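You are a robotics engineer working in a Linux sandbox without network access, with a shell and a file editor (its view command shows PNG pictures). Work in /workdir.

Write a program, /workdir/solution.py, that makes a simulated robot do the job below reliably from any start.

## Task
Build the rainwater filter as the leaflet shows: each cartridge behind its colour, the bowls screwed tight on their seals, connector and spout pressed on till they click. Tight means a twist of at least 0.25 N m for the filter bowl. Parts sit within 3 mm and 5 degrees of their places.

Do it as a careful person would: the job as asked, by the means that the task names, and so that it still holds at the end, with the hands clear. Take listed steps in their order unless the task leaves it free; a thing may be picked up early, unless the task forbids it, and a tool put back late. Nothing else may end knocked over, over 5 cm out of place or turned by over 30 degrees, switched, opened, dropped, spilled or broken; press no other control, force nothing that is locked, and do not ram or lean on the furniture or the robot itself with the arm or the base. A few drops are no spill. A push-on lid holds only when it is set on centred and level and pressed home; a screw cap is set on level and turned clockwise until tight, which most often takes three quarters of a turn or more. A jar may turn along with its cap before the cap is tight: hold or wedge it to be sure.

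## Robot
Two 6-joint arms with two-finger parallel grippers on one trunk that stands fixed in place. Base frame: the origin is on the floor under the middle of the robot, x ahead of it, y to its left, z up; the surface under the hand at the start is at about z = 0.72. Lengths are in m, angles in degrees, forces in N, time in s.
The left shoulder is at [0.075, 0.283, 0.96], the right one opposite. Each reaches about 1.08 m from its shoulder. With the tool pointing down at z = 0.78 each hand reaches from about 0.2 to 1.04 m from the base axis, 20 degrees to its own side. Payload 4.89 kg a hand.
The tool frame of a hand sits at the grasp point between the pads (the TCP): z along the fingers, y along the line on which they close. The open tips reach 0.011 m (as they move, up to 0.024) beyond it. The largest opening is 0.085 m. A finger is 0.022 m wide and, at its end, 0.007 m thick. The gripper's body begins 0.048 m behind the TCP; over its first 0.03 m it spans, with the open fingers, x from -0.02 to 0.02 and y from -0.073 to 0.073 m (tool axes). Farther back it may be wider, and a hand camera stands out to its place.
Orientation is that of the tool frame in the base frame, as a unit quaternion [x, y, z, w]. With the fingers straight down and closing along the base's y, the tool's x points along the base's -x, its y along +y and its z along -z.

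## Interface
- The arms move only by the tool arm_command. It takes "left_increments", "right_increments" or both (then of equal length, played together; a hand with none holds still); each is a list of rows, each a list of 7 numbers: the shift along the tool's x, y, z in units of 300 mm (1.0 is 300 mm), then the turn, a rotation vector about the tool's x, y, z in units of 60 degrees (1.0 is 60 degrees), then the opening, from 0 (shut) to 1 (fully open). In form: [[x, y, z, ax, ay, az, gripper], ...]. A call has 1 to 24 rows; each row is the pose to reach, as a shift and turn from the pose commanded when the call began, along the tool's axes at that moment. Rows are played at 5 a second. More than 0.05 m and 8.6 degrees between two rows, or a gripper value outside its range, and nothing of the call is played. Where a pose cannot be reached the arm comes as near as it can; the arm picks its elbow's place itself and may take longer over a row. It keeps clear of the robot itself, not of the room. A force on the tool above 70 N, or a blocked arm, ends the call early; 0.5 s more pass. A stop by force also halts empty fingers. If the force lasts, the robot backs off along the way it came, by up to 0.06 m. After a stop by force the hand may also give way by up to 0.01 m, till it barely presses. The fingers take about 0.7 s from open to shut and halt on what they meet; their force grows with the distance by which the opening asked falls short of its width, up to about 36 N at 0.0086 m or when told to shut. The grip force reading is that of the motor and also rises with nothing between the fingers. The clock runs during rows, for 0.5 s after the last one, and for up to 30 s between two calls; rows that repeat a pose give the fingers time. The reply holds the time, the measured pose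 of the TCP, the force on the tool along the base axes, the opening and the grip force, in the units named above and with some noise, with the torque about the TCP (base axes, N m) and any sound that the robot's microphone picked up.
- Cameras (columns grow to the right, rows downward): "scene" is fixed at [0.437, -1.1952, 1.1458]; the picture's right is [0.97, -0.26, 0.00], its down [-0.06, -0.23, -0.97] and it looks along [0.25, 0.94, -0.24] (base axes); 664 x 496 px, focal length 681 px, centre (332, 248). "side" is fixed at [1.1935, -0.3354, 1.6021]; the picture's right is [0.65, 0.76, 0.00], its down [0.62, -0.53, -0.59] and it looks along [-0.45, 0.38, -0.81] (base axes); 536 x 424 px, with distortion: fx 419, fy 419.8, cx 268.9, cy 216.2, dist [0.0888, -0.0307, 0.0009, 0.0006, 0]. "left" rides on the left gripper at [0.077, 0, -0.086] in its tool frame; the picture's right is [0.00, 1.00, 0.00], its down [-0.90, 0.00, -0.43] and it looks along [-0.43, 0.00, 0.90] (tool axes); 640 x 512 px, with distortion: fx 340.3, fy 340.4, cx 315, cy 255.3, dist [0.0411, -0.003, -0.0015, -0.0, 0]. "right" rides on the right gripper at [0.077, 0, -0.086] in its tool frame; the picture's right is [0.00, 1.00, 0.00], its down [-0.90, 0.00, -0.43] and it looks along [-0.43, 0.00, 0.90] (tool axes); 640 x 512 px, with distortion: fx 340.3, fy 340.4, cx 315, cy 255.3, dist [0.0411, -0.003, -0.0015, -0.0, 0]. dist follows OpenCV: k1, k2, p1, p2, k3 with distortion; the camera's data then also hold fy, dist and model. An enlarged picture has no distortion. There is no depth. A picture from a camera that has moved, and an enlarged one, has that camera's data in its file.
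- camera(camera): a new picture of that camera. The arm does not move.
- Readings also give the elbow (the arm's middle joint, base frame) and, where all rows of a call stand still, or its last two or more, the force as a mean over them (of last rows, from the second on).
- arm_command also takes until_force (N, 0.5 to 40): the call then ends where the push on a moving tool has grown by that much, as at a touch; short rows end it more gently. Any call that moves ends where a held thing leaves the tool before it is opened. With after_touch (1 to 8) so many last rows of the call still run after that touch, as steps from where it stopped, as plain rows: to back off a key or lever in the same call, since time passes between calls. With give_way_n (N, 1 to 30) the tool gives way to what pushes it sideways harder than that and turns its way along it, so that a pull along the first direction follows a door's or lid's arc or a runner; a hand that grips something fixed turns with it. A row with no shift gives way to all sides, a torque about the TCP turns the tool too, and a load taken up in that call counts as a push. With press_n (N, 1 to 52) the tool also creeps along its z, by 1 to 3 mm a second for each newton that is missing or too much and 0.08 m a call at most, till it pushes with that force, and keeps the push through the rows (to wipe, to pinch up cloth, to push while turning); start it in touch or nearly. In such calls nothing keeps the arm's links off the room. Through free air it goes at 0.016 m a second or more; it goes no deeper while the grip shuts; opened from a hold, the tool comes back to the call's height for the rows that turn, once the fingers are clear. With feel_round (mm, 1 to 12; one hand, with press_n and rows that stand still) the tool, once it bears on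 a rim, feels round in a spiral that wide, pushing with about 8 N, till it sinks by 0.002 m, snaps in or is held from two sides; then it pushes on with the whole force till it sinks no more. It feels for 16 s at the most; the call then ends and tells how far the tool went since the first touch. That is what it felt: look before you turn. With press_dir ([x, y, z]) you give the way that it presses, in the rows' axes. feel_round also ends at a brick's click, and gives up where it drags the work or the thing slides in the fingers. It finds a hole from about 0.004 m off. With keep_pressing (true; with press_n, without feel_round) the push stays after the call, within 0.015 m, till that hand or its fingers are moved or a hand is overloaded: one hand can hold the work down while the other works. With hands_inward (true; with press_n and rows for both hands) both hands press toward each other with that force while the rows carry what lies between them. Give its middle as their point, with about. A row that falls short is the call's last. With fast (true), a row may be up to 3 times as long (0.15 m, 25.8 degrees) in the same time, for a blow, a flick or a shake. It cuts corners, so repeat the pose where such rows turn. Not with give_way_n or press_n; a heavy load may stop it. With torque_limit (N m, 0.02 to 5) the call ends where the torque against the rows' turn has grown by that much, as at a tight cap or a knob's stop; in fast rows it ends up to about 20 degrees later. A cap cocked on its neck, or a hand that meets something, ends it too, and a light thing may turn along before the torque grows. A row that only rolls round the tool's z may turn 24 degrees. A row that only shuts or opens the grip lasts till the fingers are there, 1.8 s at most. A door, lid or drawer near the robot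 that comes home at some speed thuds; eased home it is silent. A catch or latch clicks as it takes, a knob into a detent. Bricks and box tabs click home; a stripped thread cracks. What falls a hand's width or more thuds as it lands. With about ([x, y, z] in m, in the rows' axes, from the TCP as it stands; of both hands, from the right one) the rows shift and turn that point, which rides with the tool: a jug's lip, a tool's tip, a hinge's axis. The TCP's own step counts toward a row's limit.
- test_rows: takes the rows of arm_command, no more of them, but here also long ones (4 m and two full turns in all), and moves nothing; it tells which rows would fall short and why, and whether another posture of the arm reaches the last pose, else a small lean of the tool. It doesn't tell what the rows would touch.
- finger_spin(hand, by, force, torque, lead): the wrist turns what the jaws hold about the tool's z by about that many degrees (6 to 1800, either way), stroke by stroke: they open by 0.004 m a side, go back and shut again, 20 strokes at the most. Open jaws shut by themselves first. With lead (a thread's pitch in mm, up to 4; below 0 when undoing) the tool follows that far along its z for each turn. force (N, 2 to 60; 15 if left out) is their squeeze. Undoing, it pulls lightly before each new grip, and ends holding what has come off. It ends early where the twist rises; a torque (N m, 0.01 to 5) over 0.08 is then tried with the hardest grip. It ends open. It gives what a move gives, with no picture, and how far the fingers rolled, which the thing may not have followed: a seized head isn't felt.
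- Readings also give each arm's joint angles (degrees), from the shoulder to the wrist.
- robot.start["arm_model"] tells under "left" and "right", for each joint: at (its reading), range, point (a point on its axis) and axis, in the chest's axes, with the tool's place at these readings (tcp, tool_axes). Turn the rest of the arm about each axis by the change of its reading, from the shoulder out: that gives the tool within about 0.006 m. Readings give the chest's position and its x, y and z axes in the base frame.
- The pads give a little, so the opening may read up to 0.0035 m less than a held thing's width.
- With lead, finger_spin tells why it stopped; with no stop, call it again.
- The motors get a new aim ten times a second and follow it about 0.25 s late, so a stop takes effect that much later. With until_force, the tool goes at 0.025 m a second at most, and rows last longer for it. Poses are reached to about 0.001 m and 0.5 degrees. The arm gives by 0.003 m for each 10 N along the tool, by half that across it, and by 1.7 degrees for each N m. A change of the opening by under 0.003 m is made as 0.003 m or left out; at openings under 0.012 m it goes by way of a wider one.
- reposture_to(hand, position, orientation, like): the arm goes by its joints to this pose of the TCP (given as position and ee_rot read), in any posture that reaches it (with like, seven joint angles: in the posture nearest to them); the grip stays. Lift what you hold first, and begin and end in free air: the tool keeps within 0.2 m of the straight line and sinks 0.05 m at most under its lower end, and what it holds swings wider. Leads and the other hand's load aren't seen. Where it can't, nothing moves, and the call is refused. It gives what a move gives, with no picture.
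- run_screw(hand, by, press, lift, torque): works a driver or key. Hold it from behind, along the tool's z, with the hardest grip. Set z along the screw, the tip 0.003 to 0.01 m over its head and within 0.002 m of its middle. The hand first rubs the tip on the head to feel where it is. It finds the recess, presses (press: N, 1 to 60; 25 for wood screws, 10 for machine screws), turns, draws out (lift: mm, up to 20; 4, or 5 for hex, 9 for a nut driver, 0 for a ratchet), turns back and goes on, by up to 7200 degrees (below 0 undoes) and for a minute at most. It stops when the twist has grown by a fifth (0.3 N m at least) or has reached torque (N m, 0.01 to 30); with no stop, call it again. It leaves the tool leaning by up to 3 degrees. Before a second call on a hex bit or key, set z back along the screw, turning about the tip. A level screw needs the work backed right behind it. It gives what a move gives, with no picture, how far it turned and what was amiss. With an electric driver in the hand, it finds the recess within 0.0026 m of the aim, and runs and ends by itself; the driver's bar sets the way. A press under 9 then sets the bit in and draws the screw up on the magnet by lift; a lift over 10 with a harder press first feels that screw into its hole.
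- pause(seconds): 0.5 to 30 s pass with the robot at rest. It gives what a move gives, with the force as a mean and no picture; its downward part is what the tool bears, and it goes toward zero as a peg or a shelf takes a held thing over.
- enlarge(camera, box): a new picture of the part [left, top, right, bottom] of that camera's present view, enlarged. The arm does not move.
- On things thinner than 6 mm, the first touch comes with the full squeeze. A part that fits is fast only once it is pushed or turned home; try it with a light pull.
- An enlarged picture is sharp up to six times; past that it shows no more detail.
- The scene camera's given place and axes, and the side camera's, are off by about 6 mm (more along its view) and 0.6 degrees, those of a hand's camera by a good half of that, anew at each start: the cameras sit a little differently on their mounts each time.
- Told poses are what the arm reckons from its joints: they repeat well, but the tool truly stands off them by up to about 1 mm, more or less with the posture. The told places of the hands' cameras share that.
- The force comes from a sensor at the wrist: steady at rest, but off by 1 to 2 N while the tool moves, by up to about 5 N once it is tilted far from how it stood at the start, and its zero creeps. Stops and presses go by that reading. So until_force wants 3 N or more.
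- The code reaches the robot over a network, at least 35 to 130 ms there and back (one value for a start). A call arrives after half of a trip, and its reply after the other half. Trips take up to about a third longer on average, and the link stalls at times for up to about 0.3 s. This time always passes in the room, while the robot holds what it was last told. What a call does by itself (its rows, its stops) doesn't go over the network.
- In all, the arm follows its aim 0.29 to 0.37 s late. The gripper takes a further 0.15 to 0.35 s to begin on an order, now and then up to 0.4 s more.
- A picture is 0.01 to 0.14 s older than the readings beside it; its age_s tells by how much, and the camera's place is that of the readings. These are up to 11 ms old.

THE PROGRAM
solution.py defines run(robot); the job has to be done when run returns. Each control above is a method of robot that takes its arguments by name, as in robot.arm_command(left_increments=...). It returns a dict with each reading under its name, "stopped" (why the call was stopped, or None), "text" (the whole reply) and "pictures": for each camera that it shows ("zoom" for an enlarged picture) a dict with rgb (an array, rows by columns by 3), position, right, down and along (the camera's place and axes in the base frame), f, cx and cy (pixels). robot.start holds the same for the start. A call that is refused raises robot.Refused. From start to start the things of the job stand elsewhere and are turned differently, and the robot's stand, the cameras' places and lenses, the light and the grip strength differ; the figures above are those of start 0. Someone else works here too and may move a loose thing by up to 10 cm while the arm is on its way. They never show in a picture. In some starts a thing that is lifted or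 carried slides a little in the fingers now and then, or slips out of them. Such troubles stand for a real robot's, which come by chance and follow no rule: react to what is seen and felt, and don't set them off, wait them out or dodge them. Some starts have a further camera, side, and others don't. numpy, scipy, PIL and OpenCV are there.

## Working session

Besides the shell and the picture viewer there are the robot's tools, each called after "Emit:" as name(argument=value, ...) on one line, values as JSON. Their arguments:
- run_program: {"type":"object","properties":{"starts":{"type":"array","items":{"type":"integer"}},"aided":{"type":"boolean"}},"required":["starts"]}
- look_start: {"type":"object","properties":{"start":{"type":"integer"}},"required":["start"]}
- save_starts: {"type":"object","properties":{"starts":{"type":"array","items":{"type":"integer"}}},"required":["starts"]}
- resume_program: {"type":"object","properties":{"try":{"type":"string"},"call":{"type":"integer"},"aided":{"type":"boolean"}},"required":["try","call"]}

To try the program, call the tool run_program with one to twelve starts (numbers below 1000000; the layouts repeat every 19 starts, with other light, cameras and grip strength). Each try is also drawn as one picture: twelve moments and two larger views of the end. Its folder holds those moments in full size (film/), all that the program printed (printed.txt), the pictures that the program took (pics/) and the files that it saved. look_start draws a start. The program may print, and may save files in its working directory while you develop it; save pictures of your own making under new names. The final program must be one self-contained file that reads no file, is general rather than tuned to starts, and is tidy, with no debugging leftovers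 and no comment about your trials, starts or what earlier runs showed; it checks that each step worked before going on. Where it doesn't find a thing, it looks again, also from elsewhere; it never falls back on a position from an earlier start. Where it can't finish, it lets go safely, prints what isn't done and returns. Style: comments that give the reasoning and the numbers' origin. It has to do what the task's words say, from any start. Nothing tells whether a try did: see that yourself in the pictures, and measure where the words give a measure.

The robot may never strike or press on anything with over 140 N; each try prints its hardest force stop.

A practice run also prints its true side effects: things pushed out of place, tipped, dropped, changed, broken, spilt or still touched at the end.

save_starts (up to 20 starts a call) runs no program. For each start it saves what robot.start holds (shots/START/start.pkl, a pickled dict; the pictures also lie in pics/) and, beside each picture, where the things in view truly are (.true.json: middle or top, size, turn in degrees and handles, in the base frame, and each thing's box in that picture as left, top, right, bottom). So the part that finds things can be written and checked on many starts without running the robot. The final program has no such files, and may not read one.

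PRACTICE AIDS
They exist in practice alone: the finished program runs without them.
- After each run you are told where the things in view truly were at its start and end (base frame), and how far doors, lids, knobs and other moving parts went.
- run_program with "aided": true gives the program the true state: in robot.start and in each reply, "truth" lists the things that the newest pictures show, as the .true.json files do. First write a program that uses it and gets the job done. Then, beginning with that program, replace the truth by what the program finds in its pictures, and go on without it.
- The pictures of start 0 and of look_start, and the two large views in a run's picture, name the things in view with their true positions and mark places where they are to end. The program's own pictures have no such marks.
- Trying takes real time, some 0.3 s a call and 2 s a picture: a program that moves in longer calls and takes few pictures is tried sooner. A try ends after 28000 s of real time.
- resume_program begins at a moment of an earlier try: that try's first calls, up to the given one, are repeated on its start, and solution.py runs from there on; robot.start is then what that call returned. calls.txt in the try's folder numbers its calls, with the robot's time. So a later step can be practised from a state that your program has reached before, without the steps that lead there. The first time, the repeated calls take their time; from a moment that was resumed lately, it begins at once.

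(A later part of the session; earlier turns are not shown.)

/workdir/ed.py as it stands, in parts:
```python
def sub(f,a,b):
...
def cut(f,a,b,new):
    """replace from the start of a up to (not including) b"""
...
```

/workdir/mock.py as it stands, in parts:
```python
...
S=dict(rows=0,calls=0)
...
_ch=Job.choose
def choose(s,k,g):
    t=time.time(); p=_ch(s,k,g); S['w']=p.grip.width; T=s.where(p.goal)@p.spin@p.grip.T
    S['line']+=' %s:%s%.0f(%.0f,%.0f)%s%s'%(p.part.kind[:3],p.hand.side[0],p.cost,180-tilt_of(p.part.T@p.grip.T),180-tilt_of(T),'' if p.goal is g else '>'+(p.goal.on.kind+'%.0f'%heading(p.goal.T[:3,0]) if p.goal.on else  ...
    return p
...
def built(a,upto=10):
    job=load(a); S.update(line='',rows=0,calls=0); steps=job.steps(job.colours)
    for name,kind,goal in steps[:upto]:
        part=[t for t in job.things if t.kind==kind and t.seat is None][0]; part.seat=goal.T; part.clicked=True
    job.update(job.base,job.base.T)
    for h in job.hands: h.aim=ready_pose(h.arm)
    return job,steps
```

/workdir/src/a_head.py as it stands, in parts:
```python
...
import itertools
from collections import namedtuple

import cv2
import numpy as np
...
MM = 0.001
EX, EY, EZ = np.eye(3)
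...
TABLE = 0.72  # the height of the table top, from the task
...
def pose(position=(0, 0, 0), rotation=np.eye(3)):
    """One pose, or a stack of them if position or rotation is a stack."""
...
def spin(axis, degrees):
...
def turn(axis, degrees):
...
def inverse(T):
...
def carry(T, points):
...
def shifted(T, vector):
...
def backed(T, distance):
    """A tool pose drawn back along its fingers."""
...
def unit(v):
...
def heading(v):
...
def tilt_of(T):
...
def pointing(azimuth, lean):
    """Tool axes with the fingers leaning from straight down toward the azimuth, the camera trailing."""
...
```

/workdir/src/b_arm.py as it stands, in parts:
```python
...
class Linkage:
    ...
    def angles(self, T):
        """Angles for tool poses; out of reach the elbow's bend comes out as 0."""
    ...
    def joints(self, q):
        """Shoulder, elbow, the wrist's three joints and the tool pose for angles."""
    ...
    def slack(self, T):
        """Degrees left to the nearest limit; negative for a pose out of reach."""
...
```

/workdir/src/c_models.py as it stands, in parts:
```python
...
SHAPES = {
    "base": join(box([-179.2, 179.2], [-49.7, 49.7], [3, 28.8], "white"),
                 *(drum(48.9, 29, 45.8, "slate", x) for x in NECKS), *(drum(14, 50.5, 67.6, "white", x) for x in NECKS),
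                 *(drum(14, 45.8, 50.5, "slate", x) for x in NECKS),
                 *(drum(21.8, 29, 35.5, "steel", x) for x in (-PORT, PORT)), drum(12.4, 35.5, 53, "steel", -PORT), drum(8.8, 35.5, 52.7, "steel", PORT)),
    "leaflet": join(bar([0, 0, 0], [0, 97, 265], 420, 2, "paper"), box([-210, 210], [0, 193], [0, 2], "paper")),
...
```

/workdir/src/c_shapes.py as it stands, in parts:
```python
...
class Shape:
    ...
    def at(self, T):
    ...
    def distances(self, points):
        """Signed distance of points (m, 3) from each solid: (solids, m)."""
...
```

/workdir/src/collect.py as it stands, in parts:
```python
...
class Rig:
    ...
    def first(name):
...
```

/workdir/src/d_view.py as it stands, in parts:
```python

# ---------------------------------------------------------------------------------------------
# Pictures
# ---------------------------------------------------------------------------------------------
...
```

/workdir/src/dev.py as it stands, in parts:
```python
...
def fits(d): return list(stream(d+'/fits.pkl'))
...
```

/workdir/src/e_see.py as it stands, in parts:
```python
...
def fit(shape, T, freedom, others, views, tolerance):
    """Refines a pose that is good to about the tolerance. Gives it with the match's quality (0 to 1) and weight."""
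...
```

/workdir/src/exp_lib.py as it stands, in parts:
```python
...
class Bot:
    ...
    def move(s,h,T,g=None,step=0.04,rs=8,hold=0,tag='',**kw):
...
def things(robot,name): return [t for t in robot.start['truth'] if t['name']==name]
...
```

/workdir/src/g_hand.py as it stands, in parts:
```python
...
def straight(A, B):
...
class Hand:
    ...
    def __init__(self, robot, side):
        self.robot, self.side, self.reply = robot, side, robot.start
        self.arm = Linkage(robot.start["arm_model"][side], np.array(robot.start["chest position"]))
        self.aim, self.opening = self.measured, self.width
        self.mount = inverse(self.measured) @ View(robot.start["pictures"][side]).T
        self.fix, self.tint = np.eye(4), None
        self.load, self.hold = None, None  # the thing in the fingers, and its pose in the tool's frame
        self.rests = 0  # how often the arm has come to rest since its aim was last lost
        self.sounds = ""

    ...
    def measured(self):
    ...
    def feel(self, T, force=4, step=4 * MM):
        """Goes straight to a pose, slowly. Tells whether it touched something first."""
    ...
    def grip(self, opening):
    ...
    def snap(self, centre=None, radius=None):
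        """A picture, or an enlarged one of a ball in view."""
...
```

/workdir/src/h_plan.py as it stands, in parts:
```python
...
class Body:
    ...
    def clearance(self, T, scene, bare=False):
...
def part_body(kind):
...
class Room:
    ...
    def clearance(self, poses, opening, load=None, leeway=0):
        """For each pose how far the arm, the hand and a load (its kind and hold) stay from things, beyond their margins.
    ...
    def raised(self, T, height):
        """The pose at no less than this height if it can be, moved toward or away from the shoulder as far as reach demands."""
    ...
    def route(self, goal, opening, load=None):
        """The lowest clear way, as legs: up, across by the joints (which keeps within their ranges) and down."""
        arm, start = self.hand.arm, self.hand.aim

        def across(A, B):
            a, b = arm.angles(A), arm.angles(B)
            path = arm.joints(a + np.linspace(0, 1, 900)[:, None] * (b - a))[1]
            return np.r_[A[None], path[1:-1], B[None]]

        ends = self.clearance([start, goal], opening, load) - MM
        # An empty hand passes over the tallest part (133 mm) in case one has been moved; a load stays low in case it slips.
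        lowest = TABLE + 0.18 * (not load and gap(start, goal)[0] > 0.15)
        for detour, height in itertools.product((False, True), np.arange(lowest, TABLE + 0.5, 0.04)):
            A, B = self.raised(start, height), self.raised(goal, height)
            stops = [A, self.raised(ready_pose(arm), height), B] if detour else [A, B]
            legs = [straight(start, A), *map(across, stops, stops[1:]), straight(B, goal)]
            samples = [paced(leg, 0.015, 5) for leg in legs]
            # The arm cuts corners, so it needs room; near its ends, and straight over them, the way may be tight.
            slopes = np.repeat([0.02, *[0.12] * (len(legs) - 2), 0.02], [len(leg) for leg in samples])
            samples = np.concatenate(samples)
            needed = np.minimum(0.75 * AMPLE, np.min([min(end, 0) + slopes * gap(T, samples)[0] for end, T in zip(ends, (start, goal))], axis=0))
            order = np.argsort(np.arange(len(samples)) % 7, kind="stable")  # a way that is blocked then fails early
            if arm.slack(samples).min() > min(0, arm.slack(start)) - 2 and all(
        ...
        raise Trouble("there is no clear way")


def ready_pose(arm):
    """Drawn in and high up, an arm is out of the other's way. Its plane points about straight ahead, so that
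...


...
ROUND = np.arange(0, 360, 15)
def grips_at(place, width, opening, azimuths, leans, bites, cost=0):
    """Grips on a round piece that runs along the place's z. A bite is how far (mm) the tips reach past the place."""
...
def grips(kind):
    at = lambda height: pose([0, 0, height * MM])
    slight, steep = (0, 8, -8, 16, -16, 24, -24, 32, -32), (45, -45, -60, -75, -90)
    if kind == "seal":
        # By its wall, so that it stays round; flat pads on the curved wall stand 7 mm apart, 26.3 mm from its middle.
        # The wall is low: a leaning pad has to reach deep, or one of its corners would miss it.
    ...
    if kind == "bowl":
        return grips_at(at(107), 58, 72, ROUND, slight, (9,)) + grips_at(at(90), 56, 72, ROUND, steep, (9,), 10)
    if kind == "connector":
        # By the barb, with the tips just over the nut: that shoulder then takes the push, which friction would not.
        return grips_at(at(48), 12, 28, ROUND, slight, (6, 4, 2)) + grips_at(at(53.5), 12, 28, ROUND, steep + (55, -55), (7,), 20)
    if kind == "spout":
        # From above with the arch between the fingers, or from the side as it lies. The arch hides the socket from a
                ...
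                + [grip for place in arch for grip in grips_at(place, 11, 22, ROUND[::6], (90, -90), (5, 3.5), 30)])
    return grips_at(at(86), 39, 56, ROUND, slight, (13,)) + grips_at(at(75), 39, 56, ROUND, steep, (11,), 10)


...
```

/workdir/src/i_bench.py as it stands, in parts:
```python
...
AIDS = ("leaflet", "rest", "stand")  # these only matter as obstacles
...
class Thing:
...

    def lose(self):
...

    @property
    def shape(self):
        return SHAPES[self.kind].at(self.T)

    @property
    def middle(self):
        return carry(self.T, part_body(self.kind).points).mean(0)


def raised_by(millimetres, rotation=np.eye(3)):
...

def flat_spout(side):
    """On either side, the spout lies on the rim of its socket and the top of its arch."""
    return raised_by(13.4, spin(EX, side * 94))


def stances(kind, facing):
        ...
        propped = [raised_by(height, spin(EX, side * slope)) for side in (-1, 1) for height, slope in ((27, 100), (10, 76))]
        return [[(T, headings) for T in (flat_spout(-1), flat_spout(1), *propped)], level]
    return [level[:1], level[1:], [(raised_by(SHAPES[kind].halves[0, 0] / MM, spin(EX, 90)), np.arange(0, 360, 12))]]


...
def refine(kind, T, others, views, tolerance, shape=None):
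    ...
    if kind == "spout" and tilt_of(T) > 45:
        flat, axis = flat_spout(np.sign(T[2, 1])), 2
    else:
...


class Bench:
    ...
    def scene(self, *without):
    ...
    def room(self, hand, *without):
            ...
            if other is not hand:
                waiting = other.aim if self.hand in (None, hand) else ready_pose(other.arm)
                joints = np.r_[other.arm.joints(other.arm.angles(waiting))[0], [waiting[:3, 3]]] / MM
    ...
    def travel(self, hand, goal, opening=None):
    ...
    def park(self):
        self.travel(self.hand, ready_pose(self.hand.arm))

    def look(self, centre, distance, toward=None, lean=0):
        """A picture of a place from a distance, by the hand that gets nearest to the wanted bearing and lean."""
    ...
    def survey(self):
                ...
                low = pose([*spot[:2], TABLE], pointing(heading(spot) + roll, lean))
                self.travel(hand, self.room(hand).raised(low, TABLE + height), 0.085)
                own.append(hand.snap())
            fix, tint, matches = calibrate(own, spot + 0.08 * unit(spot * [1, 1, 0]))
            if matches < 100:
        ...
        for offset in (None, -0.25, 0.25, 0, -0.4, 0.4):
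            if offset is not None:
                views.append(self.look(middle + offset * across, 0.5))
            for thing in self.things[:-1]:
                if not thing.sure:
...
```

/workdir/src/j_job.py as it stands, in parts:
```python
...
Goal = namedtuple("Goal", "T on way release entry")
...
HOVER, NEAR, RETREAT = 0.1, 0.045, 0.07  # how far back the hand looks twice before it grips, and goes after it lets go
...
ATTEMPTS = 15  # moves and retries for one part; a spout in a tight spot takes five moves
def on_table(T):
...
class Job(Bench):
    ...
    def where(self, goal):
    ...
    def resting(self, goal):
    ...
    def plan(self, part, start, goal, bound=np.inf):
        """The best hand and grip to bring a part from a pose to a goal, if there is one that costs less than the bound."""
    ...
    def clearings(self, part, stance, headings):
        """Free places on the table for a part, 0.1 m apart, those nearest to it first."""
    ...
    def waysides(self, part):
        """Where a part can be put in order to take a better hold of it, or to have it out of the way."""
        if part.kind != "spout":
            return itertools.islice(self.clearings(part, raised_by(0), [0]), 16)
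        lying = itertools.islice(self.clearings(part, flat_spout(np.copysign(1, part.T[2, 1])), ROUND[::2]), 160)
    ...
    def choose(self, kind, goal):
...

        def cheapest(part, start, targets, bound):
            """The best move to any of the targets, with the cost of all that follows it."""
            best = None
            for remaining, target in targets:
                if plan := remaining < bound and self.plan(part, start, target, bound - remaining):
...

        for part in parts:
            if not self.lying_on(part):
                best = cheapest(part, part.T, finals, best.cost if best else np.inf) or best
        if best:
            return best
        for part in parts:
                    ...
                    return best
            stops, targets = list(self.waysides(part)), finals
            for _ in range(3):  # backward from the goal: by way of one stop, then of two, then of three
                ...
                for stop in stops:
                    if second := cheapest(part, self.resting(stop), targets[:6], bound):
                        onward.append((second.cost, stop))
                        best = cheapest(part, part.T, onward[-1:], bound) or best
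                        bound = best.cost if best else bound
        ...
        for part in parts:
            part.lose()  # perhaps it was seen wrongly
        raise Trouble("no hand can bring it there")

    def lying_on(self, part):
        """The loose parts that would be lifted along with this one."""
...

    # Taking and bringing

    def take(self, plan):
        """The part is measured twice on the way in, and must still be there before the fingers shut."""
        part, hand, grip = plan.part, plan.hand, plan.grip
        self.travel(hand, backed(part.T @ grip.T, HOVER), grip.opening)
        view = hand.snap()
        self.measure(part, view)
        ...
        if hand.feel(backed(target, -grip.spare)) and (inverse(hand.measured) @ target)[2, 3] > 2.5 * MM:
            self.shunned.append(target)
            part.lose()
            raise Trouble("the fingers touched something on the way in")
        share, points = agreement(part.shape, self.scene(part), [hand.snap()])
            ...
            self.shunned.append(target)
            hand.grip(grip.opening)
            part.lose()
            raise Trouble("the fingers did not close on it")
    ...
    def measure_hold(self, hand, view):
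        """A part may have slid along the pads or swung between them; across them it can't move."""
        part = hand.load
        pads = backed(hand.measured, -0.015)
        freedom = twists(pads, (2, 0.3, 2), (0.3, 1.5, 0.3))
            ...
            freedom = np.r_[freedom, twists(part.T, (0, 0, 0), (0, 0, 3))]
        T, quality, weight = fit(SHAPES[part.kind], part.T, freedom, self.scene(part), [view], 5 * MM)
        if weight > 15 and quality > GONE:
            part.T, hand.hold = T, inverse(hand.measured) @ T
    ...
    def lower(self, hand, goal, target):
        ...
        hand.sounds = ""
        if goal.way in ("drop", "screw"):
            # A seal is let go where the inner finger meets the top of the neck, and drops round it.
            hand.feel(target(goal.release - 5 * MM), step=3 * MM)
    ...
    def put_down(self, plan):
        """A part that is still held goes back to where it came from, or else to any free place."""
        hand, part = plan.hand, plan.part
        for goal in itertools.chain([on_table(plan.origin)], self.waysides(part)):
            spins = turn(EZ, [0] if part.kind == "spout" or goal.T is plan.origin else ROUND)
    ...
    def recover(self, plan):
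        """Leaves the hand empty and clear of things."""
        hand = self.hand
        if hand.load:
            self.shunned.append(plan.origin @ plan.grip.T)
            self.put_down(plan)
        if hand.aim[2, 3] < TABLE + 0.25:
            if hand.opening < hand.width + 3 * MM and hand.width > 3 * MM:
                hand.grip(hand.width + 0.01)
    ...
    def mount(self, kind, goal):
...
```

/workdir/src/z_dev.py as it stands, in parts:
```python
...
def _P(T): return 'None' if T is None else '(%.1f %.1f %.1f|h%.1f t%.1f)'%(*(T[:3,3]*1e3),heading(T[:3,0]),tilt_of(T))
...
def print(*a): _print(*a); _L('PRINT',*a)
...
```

```bash
cd /workdir; grep -n "ready_pose" src/*.py mock.py | grep -v "^src/exp"; cat > /tmp/e.py <<'E'
from ed import *
# ready pose per hand
cut('h_plan','def ready_pose(arm):','# ---------------------------------------------------------------------------------------------\n# Ways to take','')
sub('h_plan','self.raised(ready_pose(arm), height)','self.raised(self.hand.ready, height)')
sub('i_bench','ready_pose(other.arm)','other.ready')
sub('i_bench','ready_pose(self.hand.arm)','self.hand.ready')
sub('g_hand','''        self.mount = inverse(''','''        # Drawn in and high up, an arm is out of the other's way. Its plane points straight ahead, or outward
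        # if it started so, since it would otherwise swing out to the side as it reaches for the table.
        outward = np.sign(self.arm.foot[1])
        plane = outward * max(4, outward * self.arm.angles(self.aim)[0])
        self.ready = pose(self.arm.foot + spin(EZ, plane) @ [0.32, self.arm.offset, 0.19], pointing(plane, 10))
        self.mount = inverse(''')
# slides
sub('j_job','''        """A part may have slid along the pads or swung between them; across them it can't move."""
        part = hand.load
''','''        """A part may have swung between the pads, or slid down along them by their whole length; across them it
        can't move. Its long sides match however far it has slid, so a long slide has to match clearly better."""
        part, across = hand.load, hand.measured[:3, 1]
''')
sub('j_job','''        T, quality, weight = fit(SHAPES[part.kind], part.T, freedom, self.scene(part), [view], 5 * MM)
''','''        fits = [fit(SHAPES[part.kind], shifted(part.T, slide * MM * unit(across * across[2] - EZ)), freedom, self.scene(part), [view], 5 * MM)
                for slide in (0, 7, 14, 21)]
        T, quality, weight = max(fits, key=lambda result: result[1] + 0.14 * (result is fits[0]))
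''')
# table goals
sub('j_job','''        if goal.way in ("drop", "screw"):
''','''        if not goal.on:
            hand.feel(target(-0.01))
            return True
        if goal.way in ("drop", "screw"):
''')
# survey
sub('a_head','from collections import namedtuple\n','from collections import namedtuple\nfrom contextlib import suppress\n')
sub('i_bench','''                self.travel(hand, self.room(hand).raised(low, TABLE + height), 0.085)
                own.append(hand.snap())
''','''                with suppress(Trouble):
                    self.travel(hand, self.room(hand).raised(low, TABLE + height), 0.085)
                    own.append(hand.snap())
''')
sub('i_bench','''            if offset is not None:
                views.append(self.look(middle + offset * across, 0.5))
''','''            with suppress(Trouble):
                views += [] if offset is None else [self.look(middle + offset * across, 0.5)]
''')
E
PYTHONPATH=. python3 /tmp/e.py; sed -i 's/ready_pose(h.arm)/h.ready/' mock.py; grep -n "def calibrate" -A48 src/d_view.py; cat ed.py
```

```text
src/h_plan.py:88:            stops = [A, self.raised(ready_pose(arm), height), B] if detour else [A, B]
src/h_plan.py:102:def ready_pose(arm):
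src/i_bench.py:123:                waiting = other.aim if self.hand in (None, hand) else ready_pose(other.arm)
src/i_bench.py:146:        self.travel(self.hand, ready_pose(self.hand.arm))
mock.py:64:    for h in job.hands: h.aim=ready_pose(h.arm)
112:def calibrate(views, centre):
113-    """Puts the views' cameras right. Gives the correction of the mount, the wood's tint and the number of good matches."""
114-    told = [view.T for view in views]
115-    spread = np.array([0.004] * 3 + [0.007] * 3 + [0.002])  # of the mount's shift and turn, and of the table's height
116-    errors = np.zeros(7)
117-
118-    def misses(errors):
119-        def hit(k, rays):
120-            camera = told[k] @ nudge(errors[:6])
121-            rays = rays @ camera[:3, :3].T
122-            return camera[:2, 3] + rays[:, :2] * (TABLE + errors[6] - camera[2, 3]) / rays[:, 2:]
123-        return np.concatenate([hit(*a) - hit(*b) for a, b in sightings])
124-
125-    for _ in range(2):
126-        matches = list(grain_matches(views, centre))
127-        if not matches:
128-            return np.eye(4), np.zeros(2), 0
129-        sightings = [[(k, carry(inverse(views[k].T), points)) for k, points in pair] for pair in matches]
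130-        for scale in (4 * MM, 2 * MM, MM, MM / 2, MM / 2):  # false matches lose their weight step by step
131-            weights = 1 / (1 + (misses(errors) ** 2).sum(1, keepdims=True) / scale ** 2)
132-            errors = least_squares(lambda e: np.r_[(misses(e) * weights).ravel() / (2 * MM), e / spread], errors,
133-                                   x_scale=spread, method="lm").x
134-        for view, camera in zip(views, told):
135-            view.T = camera @ nudge(errors[:6])
136-    wood = np.concatenate([sample(cv2.blur(np.float32(views[k].rgb), (9, 9)), views[k].project(points)) for (k, points), _ in matches])
137-    return nudge(errors[:6]), np.median(logs(wood), axis=0)[1:], (np.linalg.norm(misses(errors), axis=1) < MM).sum()
def sub(f,a,b):
    f='/workdir/src/'+f+'.py'; s=open(f).read(); assert s.count(a)==1,(f,s.count(a),a); open(f,'w').write(s.replace(a,b))
def cut(f,a,b,new):
    """replace from the start of a up to (not including) b"""
    f='/workdir/src/'+f+'.py'; s=open(f).read(); assert s.count(a)==1,(f,s.count(a),a); i=s.index(a); j=s.index(b,i+1) if b else len(s); open(f,'w').write(s[:i]+new+s[j:])
```

```bash
cd /workdir; cat > /tmp/e.py <<'E'
from ed import *
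sub('i_bench','''def flat_spout(side):
    """On either side, the spout lies on the rim of its socket and the top of its arch."""
    return raised_by(13.4, spin(EX, side * 94))
''','''def lying(kind, side=1):
    """On either side, the spout lies on the rim of its socket and the top of its arch; other parts lie level."""
    return raised_by(13.4, spin(EX, side * 94)) if kind == "spout" else raised_by(SHAPES[kind].halves[0, 0] / MM, spin(EX, 90))
''')
sub('i_bench','(flat_spout(-1), flat_spout(1), *propped)','(lying(kind, -1), lying(kind), *propped)')
sub('i_bench','[(raised_by(SHAPES[kind].halves[0, 0] / MM, spin(EX, 90)), np.arange(0, 360, 12))]]','[(lying(kind), np.arange(0, 360, 12))]]')
sub('i_bench','flat_spout(np.sign(T[2, 1])), 2','lying(kind, np.sign(T[2, 1])), 2')
sub('i_bench','''    @property
    def shape(self):''','''    @property
    def poses(self):
        """A cartridge is the same at both ends, so one that has fallen over may be stood up either way."""
        either = "cartridge" in self.kind and tilt_of(self.T) > 45
        return [self.T, self.T @ pose(0.0995 * EZ, spin(EX, 180))][:1 + either]

    @property
    def shape(self):''')
cut('j_job','''        if part.kind != "spout":
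            return itertools.islice''','''    def choose(''','''        flat = self.clearings(part, lying(part.kind, np.copysign(1, part.T[2, 1])), ROUND[::2])
        if part.kind != "spout":
            return [*itertools.islice(self.clearings(part, raised_by(0), [0]), 16), *itertools.islice(flat, 72 * (tilt_of(part.T) > 45))]
        stand = [Goal(pose(0.012 * EZ) @ turn(EZ, angle), self.stand, "slide", 0, 0.018) for angle in ROUND[::2] if self.stand.sure]
        return [*itertools.islice(flat, 160), *stand]

''')
sub('j_job','''        def cheapest(part, start, targets, bound):
            """The best move to any of the targets, with the cost of all that follows it."""
            best = None
            for remaining, target in targets:''','''        def cheapest(part, starts, targets, bound):
            """The best move to any of the targets, with the cost of all that follows it."""
            best = None
            for (remaining, target), start in itertools.product(targets, starts):''')
sub('j_job','cheapest(part, part.T, finals,','cheapest(part, part.poses, finals,')
sub('j_job','cheapest(part, self.resting(stop), targets','cheapest(part, [self.resting(stop)], targets')
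sub('j_job','cheapest(part, part.T, onward','cheapest(part, part.poses, onward')
sub('j_job','stops, targets = list(self.waysides(part)), finals','stops, targets = self.waysides(part), finals')
sub('j_job','''        part, hand, grip = plan.part, plan.hand, plan.grip
        self.travel(hand, backed(part.T @ grip.T, HOVER)''','''        part, hand, grip = plan.part, plan.hand, plan.grip
        part.T = plan.origin
        self.travel(hand, backed(part.T @ grip.T, HOVER)''')
sub('j_job','itertools.chain([on_table(plan.origin)], self.waysides(part))','(on_table(plan.origin), *self.waysides(part))')
E
PYTHONPATH=. python3 /tmp/e.py; grep -n flat_spout src/*.py
cat > /tmp/m7.py <<'E'
# random fallen parts: m7.py seed count kinds...
import sys; A_=sys.argv[1:]; sys.argv=sys.argv[:1]; __name__='x'
exec(open('/workdir/mock.py').read())
rng=np.random.default_rng(int(A_[0])); ATTEMPTS=5
_p=print; print=lambda *a,**k:None
for n in range(int(A_[1])):
    a=rng.choice([190,191,192,193,194,195,196,197,198,199,201,202,203,204,205,206,207,208]); what=rng.choice(A_[2:])
    i={'seal':rng.integers(0,3),'cartridge':rng.integers(3,6),'bowl':rng.integers(6,9),'connector':9,'spout':10}[what]
    job,steps=built(a,i); name,kind,goal=steps[i]
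    part=[t for t in job.things if t.kind==kind and t.seat is None][0]; others=job.scene(part)
    while True:
        u=rng.uniform(0,1); xy=(1-u)*part.T[:2,3]+u*job.where(goal)[:2,3]+rng.normal(0,0.05,2)
        T=pose([*xy,0])@turn(EZ,rng.uniform(0,360))@(raised_by(0) if kind=='seal' else lying(kind,rng.choice([-1,1])))
        P=carry(T,part_body(kind).points)
        if others.distances(P).min()>0.001 and P[:,0].min()>min(job.ground[:,0].min()-0.03,0.57): break
    part.T=T; t=time.time(); S['y']=0
    try: job.mount(kind,goal)
    except Trouble as e: S['line']+=' FAIL'
    _p(a,i,_P(T),'hz%.0f'%heading(T[:3,2]),'near %.0f'%(others.distances(P).min()*1e3),S['line'],'cpu %.0f'%(time.time()-t),flush=True)
E
(timeout 500 python3 /tmp/m7.py 1 40 cartridge connector > o1.txt 2>&1 &); timeout 500 python3 /tmp/m7.py 2 40 bowl seal > o2.txt 2>&1; cat o1.txt o2.txt | cut -c1-200
```

```text
198 9 (815.5 -269.5 734.9|h-88.7 t90.0) hz-179 near 33  con:l147(58,32) cpu 1
199 9 (639.8 0.7 734.9|h-165.2 t90.0) hz105 near 9  con:l147(58,32) cpu 0
194 9 (927.2 234.4 734.9|h-80.4 t90.0) hz-170 near 30  con:r160(58,32) cpu 1
202 9 (658.0 301.0 734.9|h-176.6 t90.0) hz93 near 18  con:l133(58,32) cpu 0
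203 9 (845.6 -63.0 734.9|h2.6 t90.0) hz-87 near 17  con:r168(35,55) cpu 0
206 9 (805.8 -273.3 734.9|h-70.2 t90.0) hz-160 near 3  con:r187(15,0)>set t37 con:r127(58,32) cpu 37
208 9 (702.7 -152.6 734.9|h-41.2 t90.0) hz-131 near 105  con:r128(58,32) cpu 0
202 5 (401.5 597.5 739.6|h-62.8 t90.0) hz-153 near 37  bla:l136(122,32) cpu 0
192 5 (344.1 560.3 739.6|h137.0 t90.0) hz47 near 53  bla:l161(180,0)>set t9 bla:l122(58,32) cpu 9
206 7 (657.5 255.4 749.2|h-157.6 t90.0) hz112 near 68  bow:l26(0,0) [l0/330] cpu 1
192 1 (564.8 214.5 720.0|h37.6 t0.0) hz0 near 45  sea:l30(0,0) cpu 1
208 7 (795.3 84.7 749.2|h-174.0 t90.0) hz96 near 25  bow:l46(8,8) [l0/330] cpu 1
205 1 (831.3 37.1 720.0|h179.3 t0.0) hz0 near 3  sea:r37(0,0) cpu 1
197 7 (794.2 180.9 749.2|h138.6 t90.0) hz49 near 43  bow:l66(16,16) [r0/330] cpu 1
203 2 (689.9 -106.3 720.0|h65.2 t0.0) hz0 near 40  sea:r37(0,0) cpu 1
204 1 (554.6 -37.7 720.0|h-91.7 t0.0) hz0 near 15  sea:r38(0,0) cpu 1
202 7 (389.3 412.1 749.2|h168.6 t90.0) hz79 near 1  bow:l14(0,0) [l0/330] cpu 1
199 6 (609.9 345.0 749.2|h101.9 t90.0) hz12 near 2  bow:l26(0,0) [l0/330] cpu 1
194 0 (712.1 214.7 720.0|h-122.7 t0.0) hz0 near 21  sea:l38(0,0) cpu 2
203 2 (667.3 -141.3 720.0|h-137.6 t0.0) hz0 near 51  sea:r38(0,0) cpu 1
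205 8 (596.0 264.5 749.2|h164.5 t90.0) hz75 near 90  bow:l202(15,75) [l0/330] cpu 1
203 6 (721.8 114.8 749.2|h78.2 t90.0) hz-12 near 9  bow:l46(8,8) [l8/168] cpu 1
196 6 (735.2 238.2 749.2|h79.8 t90.0) hz-10 near 55  bow:l26(0,0) [l0/330] cpu 1
207 8 (702.1 231.0 749.2|h-104.6 t90.0) hz165 near 162  bow:r125(58,32) bow:r125(58,32) bow:r125(58,32) bow:r125(58,32) bow:r125(58,32) FAIL cpu 2
196 6 (643.2 169.0 749.2|h166.5 t90.0) hz77 near 6  bow:l26(0,0) [l0/330] cpu 1
194 6 (297.8 422.0 749.2|h20.1 t90.0) hz-70 near 66  bow:l11(0,0) [l0/330] cpu 1
192 7 (408.5 585.8 749.2|h168.4 t90.0) hz78 near 36  bow:l49(8,8) [l0/330] cpu 1
208 8 (1003.5 260.8 749.2|h61.6 t90.0) hz-28 near 25  FAIL cpu 18
201 7 (771.4 189.6 749.2|h-136.8 t90.0) hz133 near 3  bow:l26(0,0) [l0/330] cpu 1
207 1 (786.9 -155.6 720.0|h-135.2 t0.0) hz0 near 65  sea:r38(0,0) cpu 1
199 0 (553.0 -367.5 720.0|h-96.6 t0.0) hz0 near 25  sea:r38(0,0) cpu 2
191 8 (834.4 350.2 749.2|h-58.4 t90.0) hz-148 near 193  bow:r142(47,45) [r0/330] cpu 1
196 1 (790.3 -227.8 720.0|h2.1 t0.0) hz0 near 15  sea:r38(0,0) cpu 1
201 2 (633.2 -197.1 720.0|h115.6 t0.0) hz0 near 43  sea:r37(0,0) cpu 1
202 6 (413.6 741.9 749.2|h99.7 t90.0) hz10 near 66  bow:l14(0,0) [l0/330] cpu 1
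206 1 (753.6 -266.0 720.0|h-153.7 t0.0) hz0 near 1  sea:r38(0,0) cpu 1
191 1 (733.0 -128.7 720.0|h-114.3 t0.0) hz0 near 17  sea:r38(0,0) cpu 1
195 1 (605.5 -175.2 720.0|h20.6 t0.0) hz0 near 12  sea:r38(0,0) cpu 2
208 0 (744.5 -142.4 720.0|h-116.9 t0.0) hz0 near 39  sea:r30(0,0) cpu 1
206 8 (729.5 311.4 749.2|h-103.3 t90.0) hz167 near 79  bow:r125(58,32) bow:r125(58,32) bow:r125(58,32) bow:r125(58,32) bow:r125(58,32) FAIL cpu 2
192 0 (611.9 238.3 720.0|h178.6 t0.0) hz0 near 14  sea:l29(0,0) cpu 2
198 0 (682.7 -130.6 720.0|h-137.0 t0.0) hz0 near 28  sea:r45(0,0) cpu 2
204 0 (624.5 -195.1 720.0|h-34.9 t0.0) hz0 near 4  sea:r37(0,0) cpu 2
207 1 (696.8 -131.5 720.0|h-128.0 t0.0) hz0 near 44  sea:r38(0,0) cpu 1
191 2 (771.9 -201.3 720.0|h114.6 t0.0) hz0 near 12  FAIL cpu 8
199 8 (889.5 324.8 749.2|h52.6 t90.0) hz-37 near 22  FAIL cpu 19
201 6 (890.5 239.6 749.2|h154.3 t90.0) hz64 near 57  bow:l26(0,0) [l0/330] cpu 1
191 0 (731.0 -89.4 720.0|h-163.0 t0.0) hz0 near 26  sea:r39(0,0) cpu 2
202 2 (720.6 308.8 720.0|h52.7 t0.0) hz0 near 28  sea:l38(0,0) cpu 1
```

```bash
cd /workdir; pkill -f m7.py; tail -3 o1.txt | cut -c1-200; cat > /tmp/m8.py <<'E'
# one fallen part: m8.py start step x y h [side]
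import sys; A_=sys.argv[1:]; sys.argv=sys.argv[:1]; __name__='x'
exec(open('/workdir/mock.py').read()); ATTEMPTS=4
np.set_printoptions(suppress=True,linewidth=190,precision=3)
for spec in A_:
    a,i,x,y,h=map(float,spec.split(',')); a,i=int(a),int(i)
    job,steps=built(a,i); name,kind,goal=steps[i]
    part=[t for t in job.things if t.kind==kind and t.seat is None][0]
    part.T=pose([x*MM,y*MM,0])@turn(EZ,h)@(raised_by(0) if kind=='seal' else lying(kind)); t=time.time()
    P=carry(part.T,part_body(kind).points)
    print([(o.kind,int(1e3*o.shape.distances(P).min())) for o in job.things if o is not part and o.sure and o.shape.distances(P).min()<0.08])
    try: job.mount(kind,goal)
    except Trouble as e: S['line']+=' FAIL'
    print(spec,S['line'],'cpu %.0f'%(time.time()-t),flush=True)
E
timeout 300 python3 /tmp/m8.py 207,8,702.1,231,-104.6 199,8,889.5,324.8,52.6 191,2,771.9,-201.3,0
```

```text
208 9 (702.7 -152.6 734.9|h-41.2 t90.0) hz-131 near 105  con:r128(58,32) cpu 0
202 5 (401.5 597.5 739.6|h-62.8 t90.0) hz-153 near 37  bla:l136(122,32) cpu 0
192 5 (344.1 560.3 739.6|h137.0 t90.0) hz47 near 53  bla:l161(180,0)>set t9 bla:l122(58,32) cpu 9
[]
bowl: there is no clear way
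bowl: there is no clear way
bowl: there is no clear way
bowl: there is no clear way
207,8,702.1,231,-104.6  bow:r125(58,32) bow:r125(58,32) bow:r125(58,32) bow:r125(58,32) FAIL cpu 1
[('leaflet', 21)]
bowl: no hand can bring it there
bowl: missed
bowl: missed
bowl: missed
199,8,889.5,324.8,52.6  FAIL cpu 20
[('stand', 11), ('spout', 37)]
seal: no hand can bring it there
seal: missed
seal: missed
seal: missed
191,2,771.9,-201.3,0  FAIL cpu 8
```

```bash
cd /workdir; cat > /tmp/r3.py <<'E'
import sys; sys.argv=sys.argv[:1]; __name__='x'
exec(open('/workdir/mock.py').read())
np.set_printoptions(suppress=True,linewidth=190,precision=3)
job,steps=built(191,2); name,kind,goal=steps[2]
part=[t for t in job.things if t.kind==kind and t.seat is None][0]; part.T=pose([.7719,-.2013,.72])
print([(t.kind,_P(t.T)) for t in job.things if t.kind in('stand','spout','base','rest')],job.lying_on(part))
h=job.hands[1]; room=job.room(h)
for g in grips('seal'):
    if tilt_of(g.T)>179 and g.spare>0.001:
        T=part.T@g.T; print(_P(T),h.arm.slack(T).round(),(room.clearance([T,backed(T,.045),backed(T,.1)],g.opening)*1e3).round(1),end=' | ')
print()
job,steps=built(207,8); name,kind,goal=steps[8]
part=[t for t in job.things if t.kind==kind and t.seat is None][0]; part.T=pose([.7021,.231,0])@turn(EZ,-104.6)@lying('bowl')
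p=job.choose(kind,goal); h=p.hand; A=h.aim; B=backed(part.T@p.grip.T,HOVER); job.hand=job.hands[0]; room=job.room(h)
print(_P(A),_P(B),h.arm.angles(B),room.clearance([A,B],0.072),_P(job.hands[0].aim))
for height in np.arange(TABLE+0.18,TABLE+0.5,0.08):
    a,b=room.raised(A,height),room.raised(B,height)
    qa,qb=h.arm.angles(a),h.arm.angles(b); path=h.arm.joints(qa+np.linspace(0,1,20)[:,None]*(qb-qa))[1]
    print('%.2f'%height,_P(a),_P(b),(room.clearance(path,0.072,None,0.03)*1e3).round().astype(int),(room.clearance(straight(b,B)[::30],0.072,None,0.03)*1e3).round().astype(int))
E
python3 /tmp/r3.py
```

```text
[('base', '(750.6 20.0 720.2|h8.9 t0.0)'), ('rest', '(714.9 -349.6 720.0|h157.1 t0.0)'), ('stand', '(815.4 -137.2 720.0|h0.0 t0.0)'), ('spout', '(815.7 -136.9 732.0|h-110.6 t0.0)')] []
(771.9 -175.0 745.8|h180.0 t180.0) 54.0 [-11.1  -5.6   4.7] | (771.9 -175.0 745.8|h-0.0 t180.0) -0.0 [-10.4  -5.6   4.7] | (765.1 -175.9 745.8|h-165.0 t180.0) 55.0 [-9.5 -1.7  7.6] | (765.1 -175.9 745.8|h15.0 t180.0) -3.0 [-10.2  -1.7   7.6] | (758.8 -178.5 745.8|h-150.0 t180.0) 55.0 [-9.1  0.3  9.7] | (758.8 -178.5 745.8|h30.0 t180.0) 12.0 [-9.7  0.4  9.7] | (753.3 -182.7 745.8|h-135.0 t180.0) 56.0 [-9.   0.7 12.3] | (753.3 -182.7 745.8|h45.0 t180.0) 28.0 [-10.7   0.7  12.3] | (749.1 -188.2 745.8|h-120.0 t180.0) 57.0 [-7.3 -0.4 15.4] | (749.1 -188.2 745.8|h60.0 t180.0) 43.0 [-7.3 -0.4 15.4] | (746.5 -194.5 745.8|h-105.0 t180.0) 57.0 [-5.9 -2.3 13.6] | (746.5 -194.5 745.8|h75.0 t180.0) 57.0 [-5.9 -2.3 13.6] | (745.6 -201.3 745.8|h-90.0 t180.0) 58.0 [-6.3 -5.8 13.8] | (745.6 -201.3 745.8|h90.0 t180.0) 58.0 [-6.3 -5.8 13.8] | (746.5 -208.1 745.8|h-75.0 t180.0) 58.0 [-4.6 -7.  16. ] | (746.5 -208.1 745.8|h105.0 t180.0) 58.0 [-4.6 -7.  16. ] | (749.1 -214.4 745.8|h-60.0 t180.0) 57.0 [-3.4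 -7.6 17.7] | (749.1 -214.4 745.8|h120.0 t180.0) 58.0 [-3.4 -7.6 17.7] | (753.3 -219.9 745.8|h-45.0 t180.0) 41.0 [-4.2 -7.9 17.7] | (753.3 -219.9 745.8|h135.0 t180.0) 57.0 [-4.2 -7.9 17.7] | (758.8 -224.1 745.8|h-30.0 t180.0) 26.0 [-6.3 -8.7 15.7] | (758.8 -224.1 745.8|h150.0 t180.0) 57.0 [-6.3 -8.7 15.7] | (765.1 -226.7 745.8|h-15.0 t180.0) 11.0 [-4.1 -2.1 13.7] | (765.1 -226.7 745.8|h165.0 t180.0) 56.0 [-4.1 -2.1 13.7] | (771.9 -227.6 745.8|h-0.0 t180.0) -4.0 [-7.9  2.8 13.7] | (771.9 -227.6 745.8|h180.0 t180.0) 56.0 [-7.9  2.8 13.7] | (778.7 -226.7 745.8|h15.0 t180.0) 1.0 [-9.3  0.1 15.6] | (778.7 -226.7 745.8|h-165.0 t180.0) 55.0 [-9.3  0.1 15.6] | (785.1 -224.1 745.8|h30.0 t180.0) 16.0 [-10.    0.9  11.8] | (785.1 -224.1 745.8|h-150.0 t180.0) 54.0 [-10.    0.9  11.8] | (790.5 -219.9 745.8|h45.0 t180.0) 31.0 [-10.1  -0.9   9.6] | (790.5 -219.9 745.8|h-135.0 t180.0) 53.0 [-10.1  -0.9   9.6] | (794.7 -214.5 745.8|h60.0 t180.0) 45.0 [-11.4  -3.4   6.8] | (794.7 -214.5 745.8|h-120.0 t180.0) 53.0 [-11.   -3.4   6.8] | (797.3 -208.1 745.8|h75.0 t180.0) 52.0 [-9.4 -6.3  2.3] | (797.3 -208.1 745.8|h-105.0 t180.0) 52.0 [-9.4 -6.3  2.3] | (798.2 -201.3 745.8|h90.0 t180.0) 52.0 [-8.9 -5.6  0.4] | (798.2 -201.3 745.8|h-90.0 t180.0) 52.0 [-8.9 -5.6  0.4] | (797.3 -194.5 745.8|h105.0 t180.0) 52.0 [-10.2  -7.1  -3.7] | (797.3 -194.5 745.8|h-75.0 t180.0) 52.0 [-10.2  -7.1  -3.7] | (794.7 -188.2 745.8|h120.0 t180.0) 52.0 [-8.9 -6.4 -6. ] | (794.7 -188.2 745.8|h-60.0 t180.0) 52.0 [-8.9 -6.4 -6. ] | (790.5 -182.7 745.8|h135.0 t180.0) 52.0 [-9.2 -6.6 -5.6] | (790.5 -182.7 745.8|h-45.0 t180.0) 44.0 [-9.2 -6.6 -5.6] | (785.1 -178.5 745.8|h150.0 t180.0) 53.0 [-8.9 -6.2 -5.4] | (785.1 -178.5 745.8|h-30.0 t180.0) 29.0 [-8.9 -6.2 -5.4] | (778.7 -175.9 745.8|h165.0 t180.0) 53.0 [-9.6 -7.3 -3.7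] | (778.7 -175.9 745.8|h-15.0 t180.0) 15.0 [-9.6 -7.3 -3.7] | 
(388.7 -308.6 1149.9|h176.0 t170.0) (507.6 281.7 807.9|h-14.6 t122.0) [  61.991   64.014   64.614   20.361  -55.581 -114.222] [0.02 0.02] (388.7 308.6 1149.9|h-176.0 t170.0)
0.90 (388.7 -308.6 1149.9|h176.0 t170.0) (507.6 281.7 900.0|h-14.6 t122.0) [ 20  20  20  20  20  20  20  20  20  20  20  20  20  20  10 -37 -54 -25   5  20] [20 20 20 20 20 20 20 20 20 20]
0.98 (388.7 -308.6 1149.9|h176.0 t170.0) (507.6 281.7 980.0|h-14.6 t122.0) [ 20  20  20  20  20  20  20  20  20  20  20  20  20  20  18 -29 -75 -94 -68 -42] [-42 -25  -8  10  20  20  20  20  20  20]
1.06 (388.7 -308.6 1149.9|h176.0 t170.0) (507.6 281.7 1060.0|h-14.6 t122.0) [  20   20   20   20   20   20   20   20   20   20   20   20   20   20   20  -22  -68 -113 -122  -80] [-80 -75 -71 -46 -21   4  20  20  20  20]
1.14 (388.7 -308.6 1149.9|h176.0 t170.0) (507.6 281.7 1140.0|h-14.6 t122.0) [  20   20   20   20   20   20   20   20   20   20   20   20   20   20   20  -16  -62 -109 -133 -137] [-137 -126  -93  -76  -69  -36   -2   20   20   20]
1.22 (388.7 -308.6 1220.0|h176.0 t170.0) (507.6 281.7 1220.0|h-14.6 t122.0) [  20   20   20   20   20   20   20   20   20   20   20   20   20   20   20   -5  -53  -73 -113 -141] [-141 -140 -136 -116  -78  -71  -34    7   20   20]
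```

```bash
cd /workdir; cat > /tmp/e.py <<'E'
from ed import *
sub('h_plan','''    if kind == "seal":
        # By its wall''','''    # A round part that has fallen over can also be taken across its body, in order to lay it another way.
    across = lambda height, width: grips_at(at(height), width, width + 14, ROUND, (90, -90, 65, -65, 115, -115), (7,), 40)
    if kind == "seal":
        # By its wall''')
sub('h_plan','grips_at(at(90), 56, 72, ROUND, steep, (9,), 10)','grips_at(at(90), 56, 72, ROUND, steep, (9,), 10) + across(35, 56)')
sub('h_plan','''        return grips_at(at(48), 12, 28, ROUND, slight, (6, 4, 2)) + grips_at(at(53.5), 12, 28, ROUND, steep + (55, -55), (7,), 20)
''','''        return (grips_at(at(48), 12, 28, ROUND, slight, (6, 4, 2)) + grips_at(at(53.5), 12, 28, ROUND, steep + (55, -55), (7,), 20)
                + across(12, 30))
''')
sub('h_plan','grips_at(at(75), 39, 56, ROUND, steep, (11,), 10)','grips_at(at(75), 39, 56, ROUND, steep, (11,), 10) + across(50, 39)')
sub('j_job','''            self.shunned.append(target)
            part.lose()
''','''            part.lose()
''')
sub('j_job','''            self.shunned.append(target)
            hand.grip(grip.opening)
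''','''            hand.grip(grip.opening)
''')
sub('j_job','''        """Leaves the hand empty and clear of things."""
        hand = self.hand
        if hand.load:
            self.shunned.append(plan.origin @ plan.grip.T)
            self.put_down(plan)
''','''        """Leaves the hand empty and clear of things."""
        hand = self.hand
        if plan:
            self.shunned.append(plan.origin @ plan.grip.T)
        if hand.load:
            self.put_down(plan)
''')
cut('j_job','''        for part in parts:
            for burden in self.lying_on(part):''','''            stops, targets =''','''        for part in parts:
            if best := self.clear_round(part, self.lying_on(part)):
                return best
''')
sub('j_job','''        for part in parts:
            part.lose()  # perhaps it was seen wrongly
''','''        for part in parts:
            if best := self.clear_round(part, self.neighbours(part)):
                return best
            part.lose()  # perhaps it was seen wrongly
''')
cut('j_job','''    def lying_on(self, part):''','''    # Taking and bringing''','''    def neighbours(self, part):
        """The loose parts that may be in the way of a hand at this one, the nearest first."""
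        points = carry(part.T, part_body(part.kind).centres)
        distances = {thing: thing.shape.distances(points).min() for thing in self.things[1:]
                     if thing.sure and thing.seat is None and thing is not part and thing.kind not in AIDS}
        return sorted((thing for thing in distances if distances[thing] < 0.06), key=distances.get)

    def lying_on(self, part):
        """The loose parts that would be lifted along with this one."""
        points = carry(part.T, part_body(part.kind).points)
        above = np.concatenate([points + height * EZ for height in (0.006, 0.012, 0.018)])
        return [thing for thing in self.neighbours(part)
                if thing.shape.distances(above).min() < min(-MM, thing.shape.distances(points - 0.006 * EZ).min())]

    def clear_round(self, part, things):
        """A move that takes one of the things well away from a part."""
        for thing in things:
            for stop in self.waysides(thing):
                far = SHAPES[thing.kind].at(self.where(stop)).distances(part.middle[None]).min() > 0.1
                if plan := far and self.plan(thing, thing.T, stop):
                    return plan

''')
E
PYTHONPATH=. python3 /tmp/e.py; sed -i 's/while True:/for _ in range(300):/' /tmp/m7.py; sed -i 's/ATTEMPTS=5/ATTEMPTS=9/' /tmp/m7.py;  sed -i 's/ATTEMPTS=4/ATTEMPTS=9/' /tmp/m8.py
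(timeout 550 python3 /tmp/m7.py 3 60 cartridge connector > o1.txt 2>&1 &); timeout 300 python3 /tmp/m8.py 207,8,702.1,231,-104.6 199,8,889.5,324.8,52.6 191,2,771.9,-201.3,0 208,8,1003.5,260.8,61.6 202,2,0,0,0 2>&1 | tail -22;  cat o1.txt | cut -c1-200
```

```text
seal: missed
seal: missed
seal: missed
seal: missed
seal: missed
seal: missed
seal: missed
seal: missed
191,2,771.9,-201.3,0  FAIL cpu 11
[('leaflet', 24)]
208,8,1003.5,260.8,61.6  bow:l255(25,25)>set t18 bow:l141(45,45) [l0/330] cpu 20
[]
seal: no hand can bring it there
seal: missed
seal: missed
seal: missed
seal: missed
seal: missed
seal: missed
seal: missed
seal: missed
202,2,0,0,0  FAIL cpu 8
205 3 (758.4 268.0 739.6|h-93.0 t90.0) hz177 near 13  bla:l193(155,65) cpu 1
203 9 (928.7 -149.4 734.9|h154.3 t90.0) hz64 near 24  con:r219(15,0)>set t21 con:r165(35,55) cpu 22
204 4 (598.3 145.6 739.6|h-157.7 t90.0) hz112 near 18  blu:l160(30,60) cpu 0
197 4 (732.2 27.2 739.6|h-155.9 t90.0) hz114 near 90  blu:r135(135,45) cpu 0
207 9 (1090.3 -429.0 734.9|h-76.7 t90.0) hz-167 near 131  con:r166(35,55) cpu 0
196 9 (981.0 -383.4 734.9|h-50.9 t90.0) hz-141 near 99  con:r135(58,32) cpu 0
198 3 (746.8 112.6 739.6|h-115.2 t90.0) hz155 near 7  bla:r153(30,60) cpu 1
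196 3 (799.6 86.6 739.6|h71.3 t90.0) hz-19 near 14  whi:r144(150,60) cpu 1
198 9 (770.0 -248.1 734.9|h7.1 t90.0) hz-83 near 13  con:r150(45,45) cpu 0
199 3 (817.8 144.5 739.6|h141.5 t90.0) hz51 near 31  whi:r158(165,75) cpu 1
196 9 (944.2 -357.6 734.9|h-157.3 t90.0) hz113 near 25  con:r159(45,45) cpu 0
204 3 (753.0 292.6 739.6|h114.4 t90.0) hz24 near 54  whi:r148(150,60) cpu 1
```

```bash
cd /workdir; sleep 100; tail -n +13 o1.txt | cut -c1-200; pkill -f m7.py; sed -i 's/^    part.T=T; t=time.time()/    import faulthandler; faulthandler.dump_traceback_later(150); sys.stderr.write("case %s %s %s\\n"%(a,i,_P(T)))\n&/' /tmp/m7.py; timeout 260 python3 /tmp/m7.py 3 14 cartridge connector 2>&1 | tail -22 | cut -c1-200
```

```text
199 9 (881.8 -285.1 734.9|h-120.5 t90.0) hz150 near 30  con:r172(0,0)>set t40 con:r131(58,32) cpu 41
195 5 (603.0 35.0 739.6|h-138.6 t90.0) hz131 near 24  blu:r121(58,32) blu:r146(58,32) blu:r147(45,45) blu:r168(15,75) cpu 2
196 9 (931.3 -110.4 734.9|h-128.3 t90.0) hz142 near 53  con:r173(0,0)>set t48 con:r135(58,32) cpu 49
191 4 (625.7 165.5 739.6|h144.4 t90.0) hz54 near 57  blu:l141(122,32) cpu 1
194 5 (529.8 565.2 739.6|h-100.5 t90.0) hz169 near 37  bla:l133(122,32) cpu 0
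190 9 (817.6 -292.7 734.9|h-35.3 t90.0) hz-125 near 18  con:r138(58,32) cpu 0
208 9 (675.8 -124.1 734.9|h-175.8 t90.0) hz94 near 30  con:r173(0,0)>set t33 con:r121(58,32) cpu 33
199 4 (664.2 271.1 739.6|h-4.1 t90.0) hz-94 near 30  blu:l134(58,32) cpu 0
206 3 (781.0 62.4 739.6|h-179.5 t90.0) hz91 near 27  bla:r137(135,45) cpu 1
193 9 (742.3 -76.6 734.9|h50.2 t90.0) hz-40 near 76  con:r168(30,60) cpu 0
197 9 (748.3 -276.0 734.9|h-91.2 t90.0) hz179 near 39  con:l144(58,32) con:l154(58,32) con:l156(45,45) con:l179(58,32) con:l181(45,45) con:l204(58,32) con:l206(45,45) con:l229(58,32) con:l231(45,45) F
203 3 (873.0 113.2 739.6|h-130.8 t90.0) hz139 near 47  whi:l206(25,65) cpu 1
case 197 4 (732.2 27.2 739.6|h-155.9 t90.0)
197 4 (732.2 27.2 739.6|h-155.9 t90.0) hz114 near 90  blu:r135(135,45) cpu 0
case 207 9 (1090.3 -429.0 734.9|h-76.7 t90.0)
207 9 (1090.3 -429.0 734.9|h-76.7 t90.0) hz-167 near 131  con:r166(35,55) cpu 0
case 196 9 (981.0 -383.4 734.9|h-50.9 t90.0)
196 9 (981.0 -383.4 734.9|h-50.9 t90.0) hz-141 near 99  con:r135(58,32) cpu 0
case 198 3 (746.8 112.6 739.6|h-115.2 t90.0)
198 3 (746.8 112.6 739.6|h-115.2 t90.0) hz155 near 7  bla:r153(30,60) cpu 1
case 196 3 (799.6 86.6 739.6|h71.3 t90.0)
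196 3 (799.6 86.6 739.6|h71.3 t90.0) hz-19 near 14  whi:r144(150,60) cpu 1
case 198 9 (770.0 -248.1 734.9|h7.1 t90.0)
198 9 (770.0 -248.1 734.9|h7.1 t90.0) hz-83 near 13  con:r150(45,45) cpu 0
case 199 3 (817.8 144.5 739.6|h141.5 t90.0)
199 3 (817.8 144.5 739.6|h141.5 t90.0) hz51 near 31  whi:r158(165,75) cpu 1
case 196 9 (944.2 -357.6 734.9|h-157.3 t90.0)
196 9 (944.2 -357.6 734.9|h-157.3 t90.0) hz113 near 25  con:r159(45,45) cpu 0
case 204 3 (753.0 292.6 739.6|h114.4 t90.0)
204 3 (753.0 292.6 739.6|h114.4 t90.0) hz24 near 54  whi:r148(150,60) cpu 1
case 199 9 (881.8 -285.1 734.9|h-120.5 t90.0)
199 9 (881.8 -285.1 734.9|h-120.5 t90.0) hz150 near 30  con:r172(0,0)>set t40 con:r131(58,32) cpu 41
case 195 5 (603.0 35.0 739.6|h-138.6 t90.0)
195 5 (603.0 35.0 739.6|h-138.6 t90.0) hz131 near 24  blu:r121(58,32) blu:r146(58,32) blu:r147(45,45) blu:r168(15,75) cpu 2
```

```bash
cd /workdir; cat > /tmp/r3.py <<'E'
import sys; sys.argv=sys.argv[:1]; __name__='x'
exec(open('/workdir/mock.py').read())
np.set_printoptions(suppress=True,linewidth=190,precision=3)
job,steps=built(191,2); name,kind,goal=steps[2]
part=[t for t in job.things if t.kind==kind and t.seat is None][0]; part.T=pose([.7719,-.2013,.72])
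print([t.kind for t in job.neighbours(part)]); sp=job.things[-1]; job.crowded={}
W=job.waysides(sp); print(len(W)); t=time.time()
for stop in W[::8]:
    far = SHAPES['spout'].at(job.where(stop)).distances(part.middle[None]).min(); p=job.plan(sp,sp.T,stop)
    print(_P(job.where(stop)),round(far,2),p and p.cost,round(time.time()-t,1))
E
python3 /tmp/r3.py
```

```text
['spout']
105
(806.5 -67.4 733.4|h-90.0 t94.0) 0.1 None 0.5
(726.5 -147.4 733.4|h-90.0 t94.0) 0.06 None 0.6
(846.5 -267.4 733.4|h30.0 t94.0) 0.1 None 0.6
(966.5 -67.4 733.4|h-30.0 t94.0) 0.14 None 0.6
(966.5 -27.4 733.4|h-60.0 t94.0) 0.13 None 0.7
(886.5 -347.4 733.4|h60.0 t94.0) 0.18 None 0.7
(886.5 132.6 733.4|h150.0 t94.0) 0.35 None 0.8
(1046.5 -347.4 733.4|h-150.0 t94.0) 0.18 None 0.8
(926.5 212.6 733.4|h-120.0 t94.0) 0.41 None 0.8
(846.5 252.6 733.4|h30.0 t94.0) 0.38 None 0.9
(646.5 252.6 733.4|h-60.0 t94.0) 0.4 None 0.9
(726.5 372.6 733.4|h-60.0 t94.0) 0.48 None 1.0
(815.4 -137.2 732.0|h90.0 t0.0) 0.07 18.926575316233727 1.0
(815.4 -137.2 732.0|h-30.0 t0.0) 0.07 15.119060452213652 1.1
```

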